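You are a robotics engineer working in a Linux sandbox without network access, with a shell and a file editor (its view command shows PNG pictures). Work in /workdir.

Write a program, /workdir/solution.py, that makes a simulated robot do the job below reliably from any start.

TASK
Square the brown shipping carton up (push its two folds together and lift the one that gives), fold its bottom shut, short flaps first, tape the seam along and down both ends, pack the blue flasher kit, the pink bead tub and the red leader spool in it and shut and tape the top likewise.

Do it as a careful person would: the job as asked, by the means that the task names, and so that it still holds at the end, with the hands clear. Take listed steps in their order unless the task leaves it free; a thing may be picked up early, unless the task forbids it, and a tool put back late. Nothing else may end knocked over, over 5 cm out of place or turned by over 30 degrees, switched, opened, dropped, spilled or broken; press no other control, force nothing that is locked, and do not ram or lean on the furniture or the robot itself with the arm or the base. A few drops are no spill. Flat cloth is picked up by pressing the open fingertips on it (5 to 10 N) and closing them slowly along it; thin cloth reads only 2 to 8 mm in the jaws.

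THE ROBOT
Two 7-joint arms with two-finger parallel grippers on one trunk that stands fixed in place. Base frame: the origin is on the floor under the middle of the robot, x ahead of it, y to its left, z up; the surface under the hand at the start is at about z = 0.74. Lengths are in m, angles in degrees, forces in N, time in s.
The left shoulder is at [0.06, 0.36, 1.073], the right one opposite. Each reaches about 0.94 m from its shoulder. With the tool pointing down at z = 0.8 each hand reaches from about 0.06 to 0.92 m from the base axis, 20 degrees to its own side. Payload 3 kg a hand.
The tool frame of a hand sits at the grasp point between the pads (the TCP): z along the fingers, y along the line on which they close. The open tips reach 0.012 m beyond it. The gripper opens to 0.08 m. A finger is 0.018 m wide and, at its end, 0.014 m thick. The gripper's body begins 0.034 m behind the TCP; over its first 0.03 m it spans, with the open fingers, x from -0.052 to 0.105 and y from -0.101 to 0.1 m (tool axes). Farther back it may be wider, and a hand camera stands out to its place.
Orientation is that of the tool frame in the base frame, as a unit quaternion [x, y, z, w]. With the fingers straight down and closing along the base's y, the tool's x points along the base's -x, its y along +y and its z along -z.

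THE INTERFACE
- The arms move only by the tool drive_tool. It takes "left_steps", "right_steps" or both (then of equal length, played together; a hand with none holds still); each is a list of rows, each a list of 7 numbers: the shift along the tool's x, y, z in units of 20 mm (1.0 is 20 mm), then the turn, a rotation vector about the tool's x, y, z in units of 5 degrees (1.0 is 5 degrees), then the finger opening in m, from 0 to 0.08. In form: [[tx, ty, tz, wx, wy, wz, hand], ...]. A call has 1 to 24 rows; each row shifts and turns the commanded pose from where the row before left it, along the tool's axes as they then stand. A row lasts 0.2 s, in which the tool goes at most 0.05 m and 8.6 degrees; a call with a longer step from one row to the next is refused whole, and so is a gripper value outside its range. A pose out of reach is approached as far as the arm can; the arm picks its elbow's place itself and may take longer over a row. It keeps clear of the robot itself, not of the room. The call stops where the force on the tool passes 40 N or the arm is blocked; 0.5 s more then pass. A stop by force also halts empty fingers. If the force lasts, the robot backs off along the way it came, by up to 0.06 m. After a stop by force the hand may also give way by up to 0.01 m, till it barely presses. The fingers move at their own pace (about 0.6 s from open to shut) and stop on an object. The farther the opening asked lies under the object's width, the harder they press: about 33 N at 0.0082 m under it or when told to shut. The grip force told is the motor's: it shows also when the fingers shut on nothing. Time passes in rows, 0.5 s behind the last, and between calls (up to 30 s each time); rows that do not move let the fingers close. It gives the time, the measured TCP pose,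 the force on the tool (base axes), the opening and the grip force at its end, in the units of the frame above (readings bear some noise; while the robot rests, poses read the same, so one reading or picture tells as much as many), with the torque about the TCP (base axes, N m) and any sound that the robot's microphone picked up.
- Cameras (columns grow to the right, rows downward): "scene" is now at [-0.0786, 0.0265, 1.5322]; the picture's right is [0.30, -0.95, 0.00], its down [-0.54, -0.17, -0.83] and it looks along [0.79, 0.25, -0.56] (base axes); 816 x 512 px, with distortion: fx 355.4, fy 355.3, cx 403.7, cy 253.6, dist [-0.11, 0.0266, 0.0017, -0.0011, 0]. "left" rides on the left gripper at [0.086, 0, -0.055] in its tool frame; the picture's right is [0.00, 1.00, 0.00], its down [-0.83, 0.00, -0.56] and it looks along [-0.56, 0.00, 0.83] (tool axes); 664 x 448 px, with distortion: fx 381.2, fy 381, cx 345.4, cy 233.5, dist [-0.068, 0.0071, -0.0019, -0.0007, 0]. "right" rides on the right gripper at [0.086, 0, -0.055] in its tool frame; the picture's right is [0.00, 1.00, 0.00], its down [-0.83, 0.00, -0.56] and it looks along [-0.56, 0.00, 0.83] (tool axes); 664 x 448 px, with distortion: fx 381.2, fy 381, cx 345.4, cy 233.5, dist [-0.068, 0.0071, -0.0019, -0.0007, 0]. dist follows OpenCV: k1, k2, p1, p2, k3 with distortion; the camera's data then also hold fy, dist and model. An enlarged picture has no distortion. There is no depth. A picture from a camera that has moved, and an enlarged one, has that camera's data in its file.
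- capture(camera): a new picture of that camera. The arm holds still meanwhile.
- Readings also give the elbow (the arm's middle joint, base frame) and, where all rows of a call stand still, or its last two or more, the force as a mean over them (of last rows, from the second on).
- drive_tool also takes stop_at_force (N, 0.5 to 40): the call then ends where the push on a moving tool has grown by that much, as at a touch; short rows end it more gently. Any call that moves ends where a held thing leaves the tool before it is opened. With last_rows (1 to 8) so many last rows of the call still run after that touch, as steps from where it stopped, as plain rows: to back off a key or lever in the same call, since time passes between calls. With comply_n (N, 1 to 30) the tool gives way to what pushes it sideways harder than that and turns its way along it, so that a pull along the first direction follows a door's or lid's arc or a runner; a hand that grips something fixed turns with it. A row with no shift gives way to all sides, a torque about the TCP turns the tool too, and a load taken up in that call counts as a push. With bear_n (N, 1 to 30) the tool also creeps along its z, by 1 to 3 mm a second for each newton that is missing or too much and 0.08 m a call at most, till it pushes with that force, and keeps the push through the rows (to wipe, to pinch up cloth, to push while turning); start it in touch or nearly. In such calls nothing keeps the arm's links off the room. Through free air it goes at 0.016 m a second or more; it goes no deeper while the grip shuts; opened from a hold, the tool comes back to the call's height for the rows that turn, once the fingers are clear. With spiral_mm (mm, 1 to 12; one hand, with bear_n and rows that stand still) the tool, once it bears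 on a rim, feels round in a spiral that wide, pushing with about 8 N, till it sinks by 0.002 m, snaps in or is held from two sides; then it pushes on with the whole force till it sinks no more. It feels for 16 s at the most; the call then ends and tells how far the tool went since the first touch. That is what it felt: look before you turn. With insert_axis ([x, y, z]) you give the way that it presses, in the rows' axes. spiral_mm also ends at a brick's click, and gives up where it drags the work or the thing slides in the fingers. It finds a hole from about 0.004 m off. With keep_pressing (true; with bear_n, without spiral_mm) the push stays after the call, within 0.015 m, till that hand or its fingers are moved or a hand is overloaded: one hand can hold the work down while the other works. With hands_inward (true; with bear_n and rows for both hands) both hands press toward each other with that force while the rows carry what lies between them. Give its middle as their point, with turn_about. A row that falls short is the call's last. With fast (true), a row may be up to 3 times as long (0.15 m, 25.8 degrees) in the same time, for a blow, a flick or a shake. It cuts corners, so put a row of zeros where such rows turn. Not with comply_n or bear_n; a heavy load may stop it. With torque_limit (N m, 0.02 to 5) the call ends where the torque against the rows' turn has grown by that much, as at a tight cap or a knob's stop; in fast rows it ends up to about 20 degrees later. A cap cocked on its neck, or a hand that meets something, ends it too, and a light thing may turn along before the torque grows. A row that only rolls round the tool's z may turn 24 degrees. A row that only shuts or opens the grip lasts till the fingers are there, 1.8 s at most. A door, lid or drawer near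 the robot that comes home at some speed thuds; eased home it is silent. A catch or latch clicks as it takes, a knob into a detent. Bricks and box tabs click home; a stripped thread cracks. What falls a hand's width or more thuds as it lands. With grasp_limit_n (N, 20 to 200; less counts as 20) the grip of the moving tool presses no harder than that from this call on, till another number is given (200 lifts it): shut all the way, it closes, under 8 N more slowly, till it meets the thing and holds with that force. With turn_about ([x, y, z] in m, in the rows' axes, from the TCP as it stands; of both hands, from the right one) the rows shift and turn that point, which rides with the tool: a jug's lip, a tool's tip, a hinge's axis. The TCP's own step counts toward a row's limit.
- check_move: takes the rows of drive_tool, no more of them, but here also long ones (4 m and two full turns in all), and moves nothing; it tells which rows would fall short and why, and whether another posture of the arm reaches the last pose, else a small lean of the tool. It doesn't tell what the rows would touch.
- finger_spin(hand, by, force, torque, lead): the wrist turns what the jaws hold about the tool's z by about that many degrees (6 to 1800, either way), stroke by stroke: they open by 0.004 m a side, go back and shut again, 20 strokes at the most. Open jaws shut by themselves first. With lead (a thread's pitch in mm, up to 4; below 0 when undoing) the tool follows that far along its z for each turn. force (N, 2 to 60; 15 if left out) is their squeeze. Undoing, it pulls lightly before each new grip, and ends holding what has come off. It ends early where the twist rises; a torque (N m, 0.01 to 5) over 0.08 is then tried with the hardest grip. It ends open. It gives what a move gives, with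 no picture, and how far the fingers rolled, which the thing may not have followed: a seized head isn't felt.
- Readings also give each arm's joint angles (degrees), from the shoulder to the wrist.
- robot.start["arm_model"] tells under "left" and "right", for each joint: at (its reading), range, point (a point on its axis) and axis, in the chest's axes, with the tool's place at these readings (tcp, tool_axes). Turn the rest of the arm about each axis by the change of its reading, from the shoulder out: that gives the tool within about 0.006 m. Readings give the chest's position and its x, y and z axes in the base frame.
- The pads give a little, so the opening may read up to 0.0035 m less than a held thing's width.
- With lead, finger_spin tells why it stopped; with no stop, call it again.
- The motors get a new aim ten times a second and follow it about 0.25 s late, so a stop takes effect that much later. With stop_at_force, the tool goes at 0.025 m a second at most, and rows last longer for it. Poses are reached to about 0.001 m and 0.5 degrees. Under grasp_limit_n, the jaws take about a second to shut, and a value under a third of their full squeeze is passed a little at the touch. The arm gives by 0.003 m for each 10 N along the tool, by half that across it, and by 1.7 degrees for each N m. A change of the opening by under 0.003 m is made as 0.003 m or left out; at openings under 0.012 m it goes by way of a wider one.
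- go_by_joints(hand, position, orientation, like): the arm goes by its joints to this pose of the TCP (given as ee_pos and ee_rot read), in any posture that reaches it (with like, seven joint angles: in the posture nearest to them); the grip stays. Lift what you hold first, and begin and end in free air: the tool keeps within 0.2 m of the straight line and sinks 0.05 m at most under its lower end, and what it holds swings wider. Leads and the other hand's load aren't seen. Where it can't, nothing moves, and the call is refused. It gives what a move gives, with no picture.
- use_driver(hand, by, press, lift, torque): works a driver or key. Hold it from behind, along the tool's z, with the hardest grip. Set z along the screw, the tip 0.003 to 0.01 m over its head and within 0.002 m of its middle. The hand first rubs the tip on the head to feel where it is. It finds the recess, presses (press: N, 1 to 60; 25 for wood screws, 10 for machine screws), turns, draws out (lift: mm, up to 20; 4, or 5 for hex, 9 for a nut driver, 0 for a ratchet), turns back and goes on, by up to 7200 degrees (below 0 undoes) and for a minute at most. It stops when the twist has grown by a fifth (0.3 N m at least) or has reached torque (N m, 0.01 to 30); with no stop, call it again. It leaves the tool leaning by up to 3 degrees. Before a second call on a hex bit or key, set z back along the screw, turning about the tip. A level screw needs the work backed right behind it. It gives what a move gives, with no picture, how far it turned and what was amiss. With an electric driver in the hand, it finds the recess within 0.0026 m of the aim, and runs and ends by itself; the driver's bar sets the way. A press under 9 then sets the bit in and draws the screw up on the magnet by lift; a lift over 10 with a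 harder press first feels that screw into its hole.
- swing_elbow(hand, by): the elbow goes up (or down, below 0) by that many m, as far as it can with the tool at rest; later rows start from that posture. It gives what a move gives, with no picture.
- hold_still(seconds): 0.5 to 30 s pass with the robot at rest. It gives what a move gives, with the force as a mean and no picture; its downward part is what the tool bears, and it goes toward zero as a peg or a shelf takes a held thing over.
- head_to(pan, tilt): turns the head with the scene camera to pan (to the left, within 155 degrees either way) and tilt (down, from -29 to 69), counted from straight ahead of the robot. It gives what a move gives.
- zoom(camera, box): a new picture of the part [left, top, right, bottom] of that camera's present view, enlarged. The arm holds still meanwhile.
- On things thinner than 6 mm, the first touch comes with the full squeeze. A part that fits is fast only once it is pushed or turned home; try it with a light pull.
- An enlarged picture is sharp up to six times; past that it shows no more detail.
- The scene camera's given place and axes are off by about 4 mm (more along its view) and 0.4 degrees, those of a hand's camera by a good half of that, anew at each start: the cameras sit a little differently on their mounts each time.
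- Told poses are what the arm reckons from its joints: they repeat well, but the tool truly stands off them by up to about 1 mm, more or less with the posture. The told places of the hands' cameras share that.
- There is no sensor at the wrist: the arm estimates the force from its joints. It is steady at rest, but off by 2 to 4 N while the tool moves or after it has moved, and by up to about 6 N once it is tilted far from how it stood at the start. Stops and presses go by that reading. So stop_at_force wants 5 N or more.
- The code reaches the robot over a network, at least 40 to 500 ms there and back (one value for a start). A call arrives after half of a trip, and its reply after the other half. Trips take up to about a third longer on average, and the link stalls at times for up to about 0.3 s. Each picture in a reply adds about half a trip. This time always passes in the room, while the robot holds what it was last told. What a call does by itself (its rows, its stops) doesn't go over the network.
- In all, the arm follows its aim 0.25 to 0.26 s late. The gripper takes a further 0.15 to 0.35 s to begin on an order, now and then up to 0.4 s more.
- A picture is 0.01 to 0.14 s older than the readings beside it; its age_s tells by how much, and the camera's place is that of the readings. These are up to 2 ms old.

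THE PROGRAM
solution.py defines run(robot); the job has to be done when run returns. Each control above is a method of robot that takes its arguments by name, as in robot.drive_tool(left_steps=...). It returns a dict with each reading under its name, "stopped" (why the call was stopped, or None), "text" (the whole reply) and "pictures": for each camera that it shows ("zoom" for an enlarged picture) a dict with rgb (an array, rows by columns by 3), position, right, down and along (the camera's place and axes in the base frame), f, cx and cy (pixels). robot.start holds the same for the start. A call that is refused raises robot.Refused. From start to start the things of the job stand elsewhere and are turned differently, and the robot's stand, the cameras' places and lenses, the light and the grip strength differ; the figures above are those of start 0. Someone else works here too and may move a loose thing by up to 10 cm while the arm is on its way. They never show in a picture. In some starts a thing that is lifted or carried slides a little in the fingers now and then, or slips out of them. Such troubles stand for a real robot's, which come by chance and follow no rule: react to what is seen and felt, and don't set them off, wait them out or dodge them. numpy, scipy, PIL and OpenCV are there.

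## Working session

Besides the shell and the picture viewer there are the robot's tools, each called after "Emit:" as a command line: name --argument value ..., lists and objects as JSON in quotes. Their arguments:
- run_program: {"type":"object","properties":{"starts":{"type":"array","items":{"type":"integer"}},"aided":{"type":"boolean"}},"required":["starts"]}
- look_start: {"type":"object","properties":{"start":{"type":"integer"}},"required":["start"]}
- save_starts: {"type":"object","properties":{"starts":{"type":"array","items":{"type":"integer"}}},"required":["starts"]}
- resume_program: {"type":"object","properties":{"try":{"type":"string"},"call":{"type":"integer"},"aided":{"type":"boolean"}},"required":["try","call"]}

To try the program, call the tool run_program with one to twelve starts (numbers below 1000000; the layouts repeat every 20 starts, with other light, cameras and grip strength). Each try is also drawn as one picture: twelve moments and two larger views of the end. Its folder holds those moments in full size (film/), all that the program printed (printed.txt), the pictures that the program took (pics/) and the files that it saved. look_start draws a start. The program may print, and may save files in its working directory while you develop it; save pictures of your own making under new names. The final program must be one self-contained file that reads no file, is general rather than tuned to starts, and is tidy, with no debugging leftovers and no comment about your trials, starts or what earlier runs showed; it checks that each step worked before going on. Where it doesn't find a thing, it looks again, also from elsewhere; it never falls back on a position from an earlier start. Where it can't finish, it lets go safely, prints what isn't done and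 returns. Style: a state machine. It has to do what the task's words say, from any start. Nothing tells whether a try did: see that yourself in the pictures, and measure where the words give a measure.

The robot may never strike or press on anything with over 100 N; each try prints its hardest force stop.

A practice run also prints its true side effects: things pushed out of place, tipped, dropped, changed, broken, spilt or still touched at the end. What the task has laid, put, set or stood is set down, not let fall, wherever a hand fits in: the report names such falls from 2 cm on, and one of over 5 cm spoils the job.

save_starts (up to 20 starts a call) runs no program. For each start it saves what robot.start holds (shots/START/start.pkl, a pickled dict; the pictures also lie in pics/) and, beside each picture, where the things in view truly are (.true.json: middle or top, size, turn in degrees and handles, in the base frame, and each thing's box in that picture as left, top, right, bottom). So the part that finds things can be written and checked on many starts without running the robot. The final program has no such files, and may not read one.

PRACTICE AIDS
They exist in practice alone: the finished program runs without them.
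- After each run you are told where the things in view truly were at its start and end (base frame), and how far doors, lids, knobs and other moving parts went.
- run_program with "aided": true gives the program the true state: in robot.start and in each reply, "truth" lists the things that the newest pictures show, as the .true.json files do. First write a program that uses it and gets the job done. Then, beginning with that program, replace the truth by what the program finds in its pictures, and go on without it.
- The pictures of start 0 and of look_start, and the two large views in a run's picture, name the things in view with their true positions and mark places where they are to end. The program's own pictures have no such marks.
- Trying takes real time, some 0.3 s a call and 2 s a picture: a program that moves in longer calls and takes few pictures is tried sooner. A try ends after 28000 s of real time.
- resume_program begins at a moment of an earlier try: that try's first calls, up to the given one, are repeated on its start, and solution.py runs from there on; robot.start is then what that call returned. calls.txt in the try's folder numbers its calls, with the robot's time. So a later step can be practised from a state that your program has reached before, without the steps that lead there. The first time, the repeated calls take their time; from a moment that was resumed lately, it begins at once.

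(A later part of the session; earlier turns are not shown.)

```bash
cd /workdir; cat mk.sh; wc -l src/*.py; cat src/a_motion.py
```

```text
#!/bin/bash
# mk.sh final | mk.sh dev ['python lines'] [run_dir call]
cd /workdir; cat src/a_motion.py src/b_vision.py src/c_skills.py src/d_job.py > solution.py
if [ "$1" = dev ]; then cat src/x_dev.py >> solution.py; echo "$2" >> solution.py
  if [ -n "$3" ]; then echo "RESUME = '$(grep "^$4 " runs/$3/states.txt | tail -1 | cut -d' ' -f3)'" >> solution.py; fi
fi
python3 -c "
import ast;ast.parse(open('solution.py').read())"; python3 -m pyflakes solution.py 2>/dev/null | head
  259 src/a_motion.py
  397 src/b_vision.py
  371 src/c_skills.py
  305 src/d_job.py
  107 src/x_dev.py
   10 src/y_exp.py
 1449 total
"""Erect a shipping carton, tape its bottom, pack three things in it and tape its top."""
import copy
import itertools
import math
from collections import Counter
from contextlib import suppress
from dataclasses import dataclass
from functools import partial

import cv2
import numpy as np
from scipy.spatial.transform import Rotation as Rot

X, Y, Z = np.eye(3)
HANDS = ("left", "right")
SIDE = {"left": 1, "right": -1}
SHOULDER = {"left": np.array([0.06, 0.36, 0.0]), "right": np.array([0.06, -0.36, 0.0])}
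DOWN = np.diag([-1.0, 1.0, -1.0])
TABLE = 0.74
CLEAR = TABLE + 0.32  # a hand at this height is over everything on the table

# The carton: half sizes to the middle of the board, and to its outside.
HALF_L, HALF_W, BOARD = 0.1117, 0.0767, 0.0035
INNER_L, INNER_W = 0.11, 0.075
OUT_L, OUT_W = HALF_L + BOARD / 2, HALF_W + BOARD / 2
WALL, FLAP = 0.103, 0.075
HINGE = {"bottom": 0.1775, "top": 0.1048}  # height of the upper long flaps' creases, by the side that is up
SLOT = 0.003                               # a flap is this much narrower than its wall at each end
SHORT_DROP = 0.004                         # the short flaps' creases lie this much lower

# The tape gun, in its own frame (x to the nose, z along the roller).
GUN_HEIGHT = 0.029
GUN_GRIP = np.array([-0.04, -0.0175, 0.0])
GUN_ROLLER = np.array([0.1415, -0.0505, 0.0])
ROLLER_RADIUS = 0.012
TAPE_DOWN = 0.06                           # how far the tape goes down each end


class Trouble(Exception):
    """A step did not go as planned; it can be tried again."""


class Stuck(Exception):
    """The job cannot be finished."""


# ---------------------------------------------------------------- geometry

def sin(deg):
    return math.sin(math.radians(deg))


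def cos(deg):
    return math.cos(math.radians(deg))


def unit(v):
    return np.asarray(v, float) / np.linalg.norm(v)


def rot(axis, deg):
    return Rot.from_rotvec(unit(axis) * deg, degrees=True).as_matrix()


def heading(deg):
    return np.array([cos(deg), sin(deg), 0.0])


def azimuth(v):
    return math.degrees(math.atan2(v[1], v[0]))


def wrap(deg, period=360):
    return (deg + period / 2) % period - period / 2


def spot(x, y):
    return np.array([x, y, TABLE])


def tool(z, x):
    """Tool axes with the fingers along z and the camera as nearly toward x as can be."""
    z = unit(z)
    y = unit(np.cross(z, x))
    return np.column_stack([np.cross(y, z), y, z])


def leaning(toward, deg):
    """Straight down, tipped by deg toward a level direction."""
    return -Z * cos(deg) + toward * sin(deg)


def tip_on(R, point, normal, opening=0.0):
    """TCP at which the fingertips just touch a plane, their middle over the given point of it."""
    reach = 0.009 * abs(R[:, 0] @ normal) + (opening / 2 + 0.014) * abs(R[:, 1] @ normal)
    return point + normal * reach - 0.012 * R[:, 2]


def lean_and_roll(hand, p, R):
    """A tool pose as lean from the vertical and roll, the roll within the wrist's range."""
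    axis = np.cross(-Z, R[:, 2])
    size = np.linalg.norm(axis)
    lean = axis * (math.degrees(math.atan2(size, -R[2, 2])) / size if size > 1e-9 else 0)
    roll = azimuth(Rot.from_rotvec(-lean, degrees=True).as_matrix() @ R @ -X)
    middle = azimuth(p - 0.2 * R[:, 2] - SHOULDER[hand]) - 45 * SIDE[hand]
    return np.array([lean[0], lean[1], middle + wrap(roll - middle)])


def from_lean_and_roll(a):
    return Rot.from_rotvec([a[0], a[1], 0], degrees=True).as_matrix() @ rot(Z, a[2]) @ DOWN


@dataclass
class Place:
    """Where a thing is: a point on the table and a level direction u; w is square to u, away from the robot."""
    at: np.ndarray
    u: np.ndarray

    @property
    def w(self):
        return np.cross(self.u, Z)

    def __call__(self, u=0.0, w=0.0, z=0.0):
        return self.at + u * self.u + w * self.w + z * Z

    def shifted(self, w):
        return Place(self(0, w), self.u)

    def near(self, other, distance, angle):
        return np.linalg.norm(self.at - other.at) < distance and self.u @ other.u > cos(angle)

    def toward(self, end, share):
        """That share of the way to another place."""
        return Place(self.at + (end.at - self.at) * share, rot(Z, wrap(azimuth(end.u) - azimuth(self.u)) * share) @ self.u)


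# ---------------------------------------------------------------- arms

class Arms:
    """Moves the hands through waypoints (position, axes[, opening]) and keeps the latest readings."""

    def __init__(self, robot):
        self.robot = robot
        self.reading = robot.start
        self.sounds = []
        self.opening = dict.fromkeys(HANDS, 0.08)
        self.aim = {h: self.pose(h) for h in HANDS}

    def call(self, name, **arguments):
        try:
            reply = getattr(self.robot, name)(**arguments)
        except self.robot.Refused as refusal:
            raise Trouble(f"{name} was refused: {refusal}") from None
        if "left_ee_pos" in reply:
            self.reading = reply
        for line in reply["text"].split("\n"):
            if line.startswith("heard:"):
                self.sounds += [s.strip() for s in line[6:].split(",")]
        return reply

    def pose(self, hand):
        return np.array(self.reading[hand + "_ee_pos"], float), Rot.from_quat(self.reading[hand + "_ee_rot"]).as_matrix()

    def force(self, hand):
        return np.array(self.reading[hand + "_force"], float)

    def width(self, hand):
        return float(self.reading[hand + "_gripper_width"])

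    def holds(self, hand):
        return self.opening[hand] == 0 and self.width(hand) > 0.012

    def wait(self, seconds):
        self.call("hold_still", seconds=seconds)

    def plan(self, paths, step, turn):
        """The hands' poses row by row; they pass their k-th waypoints together."""
        poses = {h: [(*self.aim[h], self.opening[h])] for h in paths}
        for k in range(max(map(len, paths.values()))):
            legs, count = {}, 1
            for h, path in paths.items():
                p0, R0, opening = poses[h][-1]
                p1, R1, opening = (*path[min(k, len(path) - 1)], opening)[:3]
                a0, a1 = lean_and_roll(h, p0, R0), lean_and_roll(h, p1, R1)
                way = Rot.from_matrix([from_lean_and_roll(a) for a in np.linspace(a0, a1, 9)])
                sweep = 8 * math.degrees((way[:-1].inv() * way[1:]).magnitude().max())
                count = max(count, math.ceil(np.linalg.norm(p1 - p0) / step), math.ceil(sweep / turn))
                legs[h] = np.r_[p0, a0], np.r_[p1, a1], opening
            for h, (start, end, opening) in legs.items():
                poses[h] += [(v[:3], from_lean_and_roll(v[3:]), opening) for v in np.linspace(start, end, count + 1)[1:]]
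        return {h: p[1:] for h, p in poses.items()}

    def rows(self, hand, poses):
        return [np.r_[R.T @ (q - p) / 0.02, Rot.from_matrix(R.T @ S).as_rotvec(degrees=True) / 5, opening].tolist()
                for (p, R, *_), (q, S, opening) in zip([self.aim[hand], *poses], poses)]

    def reaches(self, hand, path):
        rows = self.rows(hand, self.plan({hand: path}, 0.15, 30)[hand])
        return "fall short" not in self.call("check_move", **{hand + "_steps": rows[:24]})["text"]

    def go(self, left=None, right=None, step=0.04, turn=7.0, **options):
        """Drive along the paths. Tells whether a touch that was asked for ended it; any other stop is trouble."""
        paths = {h: p if isinstance(p, list) else [p] for h, p in zip(HANDS, (left, right)) if p is not None}
        poses = self.plan(paths, step, turn)
        for k in range(0, max(map(len, poses.values())), 24):
            part = {h: p[k:k + 24] for h, p in poses.items()}
            reply = self.call("drive_tool", **{h + "_steps": self.rows(h, p) for h, p in part.items()}, **options)
            for h, p in part.items():
                *self.aim[h], self.opening[h] = p[-1]
            if reply["stopped"]:
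                self.aim = {h: self.pose(h) for h in HANDS}
                if "as was asked" in reply["stopped"]:
                    return True
                raise Trouble(reply["stopped"])
            short = {h: self.aim[h] for h in part if h + " hand out of reach" in reply["text"]}
            self.aim.update({h: self.pose(h) for h in short})
            for h, (p, R) in short.items():
                if np.linalg.norm(p - self.aim[h][0]) > 0.008 or Rot.from_matrix(R.T @ self.aim[h][1]).magnitude() > 0.025:
                    raise Trouble(f"the {h} hand does not reach")
        return False

    def move(self, hand, path, **options):
        return self.go(**{hand: path}, **options)

    def both(self, pose, values, **options):
        """Both hands along pose(side, value), side being 1 for the left hand and -1 for the right."""
        return self.go(**{h: [pose(SIDE[h], v) for v in values] for h in HANDS}, **options)

    def shifted(self, hand, by):
        return self.aim[hand][0] + by, self.aim[hand][1]

    def grip(self, hand, opening, **options):
        self.move(hand, (*self.aim[hand], opening), **options)

    def rise(self):
        """Lift both hands over everything on the table; an arm that is stretched out draws in as well."""
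        def lifted(hand):
            p, R = self.aim[hand]
            out = (p - SHOULDER[hand]) * [1, 1, 0]
            return p + max(0, CLEAR - p[2]) * Z - max(0, np.linalg.norm(out) - 0.7) * unit(out), R

        if any(self.aim[h][0][2] < CLEAR - 0.005 or self.opening[h] < 0.08 for h in HANDS):
            with suppress(Trouble):
                self.go(**{h: (*lifted(h), 0.08) for h in HANDS})

    def go_by_joints(self, hand, p, R):
        """Go to a pose in free air and arrive with the elbow up."""
        if np.allclose(np.c_[p, R], np.column_stack(self.pose(hand)), atol=0.02):
            return
        bearing = -SIDE[hand] * azimuth(p - SHOULDER[hand])
        like = [bearing, -15, 0, 125, 0, 70, bearing + SIDE[hand] * lean_and_roll(hand, p, R)[2]]
        reply = self.call("go_by_joints", hand=hand, position=p.tolist(), orientation=Rot.from_matrix(R).as_quat().tolist(),
                          like=[float(v) for v in like])
        self.aim[hand] = self.pose(hand)
        if reply["stopped"]:
            self.aim = {h: self.pose(h) for h in HANDS}
            raise Trouble(reply["stopped"])
```

```bash
cd /workdir; cat src/b_vision.py
```

```text
# ---------------------------------------------------------------- seeing

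# Colours as (log red/green, log blue/green, tolerance), counted from the colour of the table's mat.
MAT = ((0.0, 0.0, 0.14),)
BOARD_BROWN = ((0.43, -0.22, 0.2),)
TAPE_ORANGE = ((0.63, -0.58, 0.25),)
RED = ((1.15, 0.0, 0.35), (0.75, 0.0, 0.2))
BLUE = ((-0.2, 0.55, 0.3), (0.02, 0.38, 0.14))
PINK = ((1.05, 0.48, 0.25), (0.66, 0.3, 0.17))
WHITE = ((0.22, 0.08, 0.11),)

CAMERAS = ("left", "right", "scene")
PLAY = {"left": np.repeat([0.0017, 0.003], 3), "right": np.repeat([0.0017, 0.003], 3), "scene": np.repeat([0.004, 0.007], 3)}  # m, rad


class View:
    """A picture without distortion, as colours, and the camera that took it."""

    def __init__(self, camera, picture):
        self.camera = camera
        self.position = np.array(picture["position"], float)
        self.axes = np.array([picture[k] for k in ("right", "down", "along")], float)
        self.focal = np.array([picture["f"], picture.get("fy", picture["f"])])
        self.centre = np.array([picture["cx"], picture["cy"]])
        K = np.array([[self.focal[0], 0, self.centre[0]], [0, self.focal[1], self.centre[1]], [0, 0, 1]])
        rgb = cv2.undistort(np.ascontiguousarray(picture["rgb"]), K, np.array(picture.get("dist", [0] * 5), float))
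        light = np.log(cv2.GaussianBlur(rgb.astype(np.float32), (0, 0), 0.6) + 4)
        chroma = light[..., [0, 2]] - light[..., [1]]
        green = (chroma.sum(-1) < -0.2) & (chroma[..., 0] < 0.1)
        self.chroma = chroma - (np.median(chroma[green], 0) if green.mean() > 0.01 else -0.17)
        self.tint = np.linalg.norm(self.chroma, axis=-1).astype(np.float32)
        self.size = np.array(rgb.shape[1::-1])
        self.maps = {}

    def remounted(self, error):
        """The same picture from a camera that is shifted and turned by error, in its own axes."""
        view = copy.copy(self)
        view.position, view.axes = self.position - error[:3] @ self.axes, Rot.from_rotvec(error[3:]).as_matrix() @ self.axes
        return view

    def shows(self, colours):
        """For each pixel, from 0 to 1, how well it has one of the colours."""
        if colours not in self.maps:
            off = np.min([np.linalg.norm(self.chroma - c[:2], axis=-1) / c[2] for c in colours], 0)
            self.maps[colours] = np.clip(2.5 - 2 * off, 0, 1).astype(np.float32)
        return self.maps[colours]

    def local(self, points):
        return (points - self.position) @ self.axes.T

    def pixel(self, local):
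        return local[..., :2] / np.maximum(local[..., 2:], 0.01) * self.focal + self.centre

    def project(self, points):
        return self.pixel(self.local(points))


def sample(image, pixels, outside=0.0):
    """An image's values at a two-dimensional array of pixels."""
    return cv2.remap(image, pixels.astype(np.float32), None, cv2.INTER_LINEAR, borderValue=outside)


def block(corner, *edges):
    return corner + np.array(list(itertools.product((0, 1), repeat=3))) @ np.array(edges)


def drum(centre, radius, axis):
    """The rims of a cylinder from centre to centre + axis."""
    across = unit(np.cross(axis, [1, 2, 3]))
    turns = np.arange(24)[:, None] * math.pi / 12
    rim = centre + 1.005 * radius * (np.cos(turns) * across + np.sin(turns) * np.cross(unit(axis), across))
    return np.vstack([rim, rim + axis])


def carton_solids(stance, skew, near, far, left, right):
    """Walls and flaps; the angles are those of the flaps on the upper end, or on the near end if the carton lies."""
    across = INNER_W * np.array([-cos(skew), sin(skew), 0])
    corners = [INNER_L * X - across, -INNER_L * X - across, -INNER_L * X + across, INNER_L * X + across]
    solids = []
    for k, angle in enumerate((far, right, near, left)):
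        along = corners[(k + 1) % 4] - corners[k]
        gap, crease = SLOT * unit(along), WALL / 2 - (SHORT_DROP if k % 2 else 0)
        out = np.array([-along[1], along[0], 0]) / np.linalg.norm(along)
        solids.append(block(corners[k] - crease * Z, along, 2 * crease * Z, BOARD * out))
        for end, fold in ((Z, angle), (-Z, 90 if stance == "top" else 0)):
            normal = out * cos(fold) + end * sin(fold)
            solids.append(block(corners[k] + gap + crease * end + BOARD / 2 * (out - normal), along - 2 * gap,
                                FLAP * (end * cos(fold) - out * sin(fold)), BOARD * normal))
    if stance in HINGE:
        return [s + (WALL / 2 + (FLAP - 0.001 if stance == "bottom" else 0)) * Z for s in solids]
    return [(s + across)[:, [0, 2, 1]] + BOARD * Z for s in solids]


def gun_solids():
    """The roll, and the handle in three lengths, since a hand's camera may stand over it."""
    section = [(-0.0165 + y * a, 0.028 + z * b) for y in (-1, 1) for z in (-1, 1) for a, b in ((0.011, 0.013), (0.007, 0.017))]
    handle = [np.array([(x, y, z) for x in ends for y, z in section]) for ends in ((-0.151, -0.1), (-0.1, -0.07), (-0.07, -0.025))]
    return [drum(np.array([0.036, 0.01, 0.0045]), 0.0535, 0.0485 * Z), *handle]


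@dataclass(frozen=True)
class Model:
    """A thing in one of its stances. solids(*form) are convex bodies in its own frame; form is a list of angles."""
    stance: str
    solids: object
    colours: tuple
    height: float
    radius: float
    headings: tuple = (0,)
    forms: tuple = ((),)
    marks: tuple = ()   # the colours that tell it from things of its shape
    width: float = 0.0  # between the fingers

    def bodies(self, pose):
        """The solids in the room, for a pose (x, y, heading, *form)."""
        R = np.array([[cos(pose[2]), sin(pose[2]), 0], [-sin(pose[2]), cos(pose[2]), 0], Z])
        return [s @ R + spot(*pose[:2]) for s in self.solids(*pose[3:])]


@dataclass
class Sighting:
    """A model laid over the pictures; fit is the share of its outline that agrees with them."""
    model: Model
    pose: np.ndarray
    fit: float

    @property
    def place(self):
        return Place(spot(*self.pose[:2]), heading(self.pose[2]))

    @property
    def skew(self):
        return self.pose[3]

    @property
    def long_flaps(self):
        return self.pose[4:6]

    @property
    def short_flaps(self):
        return self.pose[6:8]


def outline(view, bodies):
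    """The bodies' projected hulls, as indices into their stacked corners, and the pixels that they cover."""
    local = view.local(np.vstack(bodies))
    pixels, first = view.pixel(local).astype(np.float32), np.cumsum([0, *map(len, bodies)])
    hulls = [a + cv2.convexHull(pixels[a:b], returnPoints=False)[:, 0] for a, b in zip(first, first[1:]) if local[a:b, 2].min() > 0.02]
    mask = np.zeros(view.size[::-1], np.uint8)
    for hull in hulls:
        cv2.fillConvexPoly(mask, (pixels[hull] * 16).astype(np.int32), 1, shift=4)
    return hulls, mask


def climb(model, views, pose, rounds):
    """Change the pose while that makes the model cover more of its colours and less of anything else."""
    gains = [view.shows(model.colours) * 1.3 - view.shows(MAT) * 0.7 - 0.3 for view in views]

    def cover(p):
        bodies = model.bodies(p)
        masks = [outline(view, bodies)[1] for view in views]
        return sum(cv2.mean(gain, mask)[0] * cv2.countNonZero(mask) for gain, mask in zip(gains, masks))

    pose = np.array(pose, float)
    best, stride = cover(pose), np.array([model.radius / 4, model.radius / 4, 12, *[24] * (len(pose) - 3)])
    for _ in range(rounds):
        for k in [*range(len(pose))] * 2:
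            for way in (1, -1):
                while (score := cover(trial := pose + way * stride * (np.arange(len(pose)) == k))) > best + 0.002 * abs(best):
                    pose, best = trial, score
        stride /= 2
    return pose, best


def edge_points(model, view, pose, reach):
    """Points of the model's outline as pairs of corners with a share, and how far out of it the picture's edge lies."""
    bodies = model.bodies(pose)
    corners = np.vstack(bodies)
    hulls, mask = outline(view, bodies)
    pixels = view.project(corners)
    found = [(i, j, (k + 0.5) / count) for hull in hulls for i, j in zip(hull, np.roll(hull, -1))
             for count in [min(60, round(np.linalg.norm(pixels[j] - pixels[i]) / 5 + 0.2))] for k in range(count)]
    if not found:
        return None
    i, j, share = map(np.array, zip(*found))
    at = view.project(corners[i] + share[:, None] * (corners[j] - corners[i]))
    normal = (pixels[j] - pixels[i])[:, ::-1] * [1, -1]
    normal /= np.linalg.norm(normal, axis=1)[:, None]
    free = sample(mask, at[:, None] + np.array([[2.5], [4]]) * normal[:, None], 1).max(1) == 0

    def across(image, offsets):
        return sample(image, at[:, None] + offsets[..., None] * normal[:, None])

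    offsets = np.arange(-reach - 3, reach + 4.0)
    mat, own = across(view.shows(MAT), offsets), across(view.shows(model.colours), offsets)
    rise = (mat[:, 4:-2] - mat[:, 2:-4]) * mat[:, 6:] * np.maximum(own[:, :-6], own[:, 1:-5])
    rough = offsets[3:-3][np.argmax(rise * (1 - 0.3 * np.abs(offsets[3:-3]) / reach), 1)]
    tint = across(view.tint, rough[:, None] + np.arange(-3.75, 2, 0.5))
    inside = np.maximum(tint[:, :3].mean(1, keepdims=True), 0.25)
    offset = rough - 4 + 0.5 * np.clip(2.5 * tint / inside - 0.85, 0, 1).sum(1)
    telling = free & (np.minimum(mat + own, 1)[:, [0, -1]].min(1) > 0.4)
    return [v[telling] for v in (i, j, share, normal, offset, rise.max(1) > 0.25)]


def refine(model, views, pose, play=0.5):
    """Move the model's outline onto the pictures' edges, granting the cameras that share of their mounts' play.

    Tells the pose, the share of the outline that agrees with the pictures, and the errors of the mounts.
    """
    n = len(pose)
    nudge = np.array([1e-4, 1e-4, *[0.1] * (n - 2)])
    spread = np.concatenate([[0.05, 0.05, 20], [10] * (n - 3), *(play * PLAY[c] for c in CAMERAS)])
    state, agree = np.zeros(len(spread)), []
    for reach in (12, 8, 6, 4, 4):
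        now = pose + state[:n]
        corners = [np.vstack(model.bodies(p)) for p in (now, *(now + np.diag(nudge)))]
        H, g, agree = np.diag(spread ** -2.0), -state / spread ** 2, []
        for view in views:
            mount = n + 6 * CAMERAS.index(view.camera) + np.arange(6)
            view = view.remounted(state[mount])
            if not (points := edge_points(model, view, now, reach)):
                continue
            i, j, share, normal, offset, seen = points
            q, *nudged = [view.local(v[i] + share[:, None] * (v[j] - v[i])) for v in corners]
            moves = [(v - q) / d for v, d in zip(nudged, nudge)] + [0 * q + a for a in np.eye(3)] + [np.cross(a, q) for a in np.eye(3)]
            slope = normal * view.focal / q[:, 2:]
            slope = np.column_stack([slope, -(slope * q[:, :2]).sum(1) / q[:, 2]])
            J = np.zeros((len(q), len(state)))
            J[:, :n], J[:, mount] = np.split(np.einsum("kpa,pa->pk", np.array(moves), slope), [n], 1)
            weight = seen / (1 + (3 * offset / reach) ** 2) / 2.5 ** 2
            H += J.T @ (weight[:, None] * J)
            g += J.T @ (weight * offset)
            agree += list(seen & (np.abs(offset) < 2.5))
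        state += np.linalg.solve(H, g)
    return pose + state[:n], sum(agree) / (len(agree) + 5), dict(zip(CAMERAS, state[n:].reshape(3, 6)))


def plan_view(views, colours, z):
    """Over the table's grid, at a height: in how many of the views each point has the colours, and in how many it lies."""
    pixels = [view.project(GRID + z * Z) for view in views]
    return (sum(sample(view.shows(colours), p) for view, p in zip(views, pixels)),
            sum(((p > 0) & (p < view.size - 1)).all(-1) for view, p in zip(views, pixels)))


def bare_table(views):
    return plan_view(views, MAT, 0)[0] > 0.5


def likely_spots(model, views, count):
    """Where the views show a patch of the model's colours with mat around it, the likeliest first."""
    shown, seen = plan_view(views, model.marks or model.colours, model.height * 0.6)
    patch = shown / np.maximum(seen, 1) if model.marks else (shown / len(views)) ** 3
    size = model.radius / CELL
    score = cv2.GaussianBlur(patch, (0, 0), 0.5 * size) * cv2.GaussianBlur(1.0 * bare_table(views), (0, 0), 1.5 * size) ** 2
    peaks = (score == cv2.dilate(score, np.ones((7, 7)))) & (score > 0.003)
    return GRID[peaks][np.argsort(-score[peaks])[:count], :2]


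def coverage(view, bodies, colours):
    """The share of the bodies' picture that has the colours."""
    return cv2.mean(view.shows(colours), outline(view, bodies)[1])[0]


def sight(model, views, pose):
    """The model fitted from a first guess."""
    pose, fit, _ = refine(model, views, climb(model, views, pose, 4)[0])
    marked = max(coverage(view, model.bodies(pose), model.marks or model.colours) for view in views)
    return Sighting(model, pose, fit * min(1, marked / 0.1))


def search(models, views):
    """The best fit of any of a thing's models anywhere on the table, or None."""
    found = []
    for model in models:
        for at in likely_spots(model, views, 8 if model.marks else 1):
            for form in model.forms:
                start = max((climb(model, views, [*at, h, *form], 1) for h in model.headings), key=lambda climbed: climbed[1])[0]
                found.append(sight(model, views, start))
    return max((seen for seen in found if seen.fit > GOOD_FIT), key=lambda seen: seen.fit, default=None)


def table_corner(views):
    """The x at which the table begins, and the y at which it ends on the right."""
    bare, xs, ys = bare_table(views), GRID[:, 0, 0], GRID[0, :, 1]
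    front = xs[np.argmax(np.convolve(bare[:, np.abs(ys + 0.1) < 0.3].mean(1) > 0.5, np.ones(4))[3:] == 4)]
    return front, ys[np.argmax(bare[np.abs(xs - front - 0.14) < 0.11].mean(0) > 0.3)]


def tape_gaps(views, box, hinge):
    """The length without tape on the left wall, along the seam and on the right wall: tape is more orange than the board beside it."""
    top, depths = hinge + BOARD / 2, np.arange(0.008, 0.04, 0.002)
    gaps = []
    for normal, line in ((box.u, [box(OUT_L, 0, top - d) for d in depths]), (Z, [box(u, 0, top) for u in np.arange(-0.106, 0.107, 0.002)]),
                         (-box.u, [box(-OUT_L, 0, top - d) for d in depths])):
        view = max(views, key=lambda v: normal @ unit(v.position - line[len(line) // 2]))
        points = np.array(line) + np.array([-0.008, 0.008, -0.05, 0.05])[:, None, None] * box.w
        orange = sample((view.chroma @ [1, -1]).astype(np.float32), view.project(points))
        gaps.append(0.002 * np.sum(orange[:2].min(0) < np.median(orange[2:]) + 0.25))
    return gaps


def within(place, length, width):
    """The grid's cells in a rectangle: a range along u, and one along w."""
    u, w = (GRID - place.at) @ place.u, (GRID - place.at) @ place.w
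    return (length[0] < u) & (u < length[1]) & (width[0] < w) & (w < width[1])


def shows_inside(view, box, marks):
    """Whether a view from above has the marks in the open carton."""
    return plan_view([view], marks, 0.04)[0][within(box, (-INNER_L, INNER_L), (-INNER_W, INNER_W))].sum() * CELL ** 2 > 3e-4


GOOD_FIT = 0.62
CELL = 0.005
GRID = np.stack(np.meshgrid(np.arange(0.15, 1.0, CELL), np.arange(-0.85, 0.6, CELL), TABLE, indexing="ij"), -1)[:, :, 0]

CARDBOARD = BOARD_BROWN + TAPE_ORANGE
FLAP_FORMS = ((90, 0, 0, 0, 0), (90, 0, 0, 65, 65), (90, 50, 50, 88, 88), (90, 90, 90, 90, 90))
CARTON = {
    "lying": Model("lying", lambda skew: carton_solids("lying", np.clip(skew, 2, 150), 0, 0, 0, 0), CARDBOARD, 0.05, 0.15,
                   (70, 110), ((2,), (90,))),
    "bottom": Model("bottom", partial(carton_solids, "bottom"), CARDBOARD, 0.18, 0.12, (40, 90), FLAP_FORMS),
    "side": Model("side", lambda: carton_solids("side", 90, 90, 90, 90, 90), CARDBOARD, 0.15, 0.12, (90,)),
    "top": Model("top", partial(carton_solids, "top"), CARDBOARD, 0.11, 0.12, (40, 90), (*FLAP_FORMS, (90, -50, -50, 0, 0))),
}
GUN = Model("flat", gun_solids, TAPE_ORANGE + RED, 0.05, 0.06, tuple(range(0, 360, 30)), marks=TAPE_ORANGE, width=0.022)


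def brick_models(length, width, height, marks):
    return [Model(stance, lambda w=w, h=h: [block(np.array([-length, -w, 0]) / 2, length * X, w * Y, h * Z)], marks + WHITE, h, 0.04,
                  (0, 45, 90, 135), marks=marks, width=w) for stance, w, h in (("flat", width, height), ("on edge", height, width))]


def drum_models(radius, height, marks):
    model = partial(Model, colours=marks + WHITE, radius=radius, marks=marks, width=2 * radius)
    return [model("upright", lambda: [drum(np.zeros(3), radius, height * Z)], height=height),
            model("rolling", lambda: [drum(np.array([-height / 2, 0, radius]), radius, height * X)], height=2 * radius,
                  headings=(0, 45, 90, 135))]


ITEMS = {
    "blue flasher kit": brick_models(0.12, 0.05, 0.03, BLUE),
    "pink bead tub": drum_models(0.0255, 0.034, PINK),
    "red leader spool": drum_models(0.028, 0.032, RED),
}


class Eyes:
    """Takes the pictures, allowing for how the cameras truly sit on their mounts."""

    def __init__(self, arms):
        self.arms = arms
        self.mounts = dict.fromkeys(CAMERAS, np.zeros(6))
        self.middle = spot(0.5, -0.08)
        self.views, self.reading = [], None
        arms.call("head_to", pan=0, tilt=50)
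        self.overview = self.capture("scene")

    def capture(self, camera):
        return View(camera, self.arms.call("capture", camera=camera)["pictures"][camera]).remounted(self.mounts[camera])

    def zoom(self, at, radius):
        """The scene camera's picture of that much around a point."""
        whole = self.overview
        half = whole.size * min(0.5, radius * whole.focal[0] / whole.local(at)[2] / whole.size[0])
        corner = np.clip(whole.project(at) - half, 0, whole.size - 2 * half)
        reply = self.arms.call("zoom", camera="scene", box=np.r_[corner, corner + 2 * half].astype(int).tolist())
        return View("scene", reply["pictures"]["zoom"]).remounted(self.mounts["scene"])

    def look(self, aside=0.0):
        """The work as all three cameras see it, the hands being high up on either side of it."""
        if aside or self.reading is not self.arms.reading:
            self.arms.rise()
            for hand in sorted(HANDS, key=lambda h: -SIDE[h] * aside):
                out = SIDE[hand] * Y
                self.arms.go_by_joints(hand, self.middle + aside * Y + 0.29 * out + 0.41 * Z, tool(leaning(-out, 10), out))
            centre = spot(self.middle[0] + 0.04, -0.04 + aside) + 0.04 * Z
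            self.views = [self.capture("left"), self.capture("right"), self.zoom(centre, 0.5 + abs(aside))]
            self.reading = None if aside else self.arms.reading
        return self.views

    def find(self, name, models):
        """Look for a thing, if need be also from further to the left and to the right."""
        for aside in (0.0, 0.15, -0.15):
            if seen := search(models, self.look(aside)):
                return seen
        raise Stuck(f"the {name} is nowhere to be seen")

    def calibrate(self, seen, earlier):
        """Find the errors of the mounts from a thing that all cameras see, in the earlier views too if it lay there then."""
        _, fit, errors = refine(seen.model, earlier + self.views, seen.pose, 1.0)
        if fit < 0.9:
            _, _, errors = refine(seen.model, self.views, seen.pose, 1.0)
        self.mounts = errors
        self.views = [view.remounted(errors[view.camera]) for view in self.views]
```

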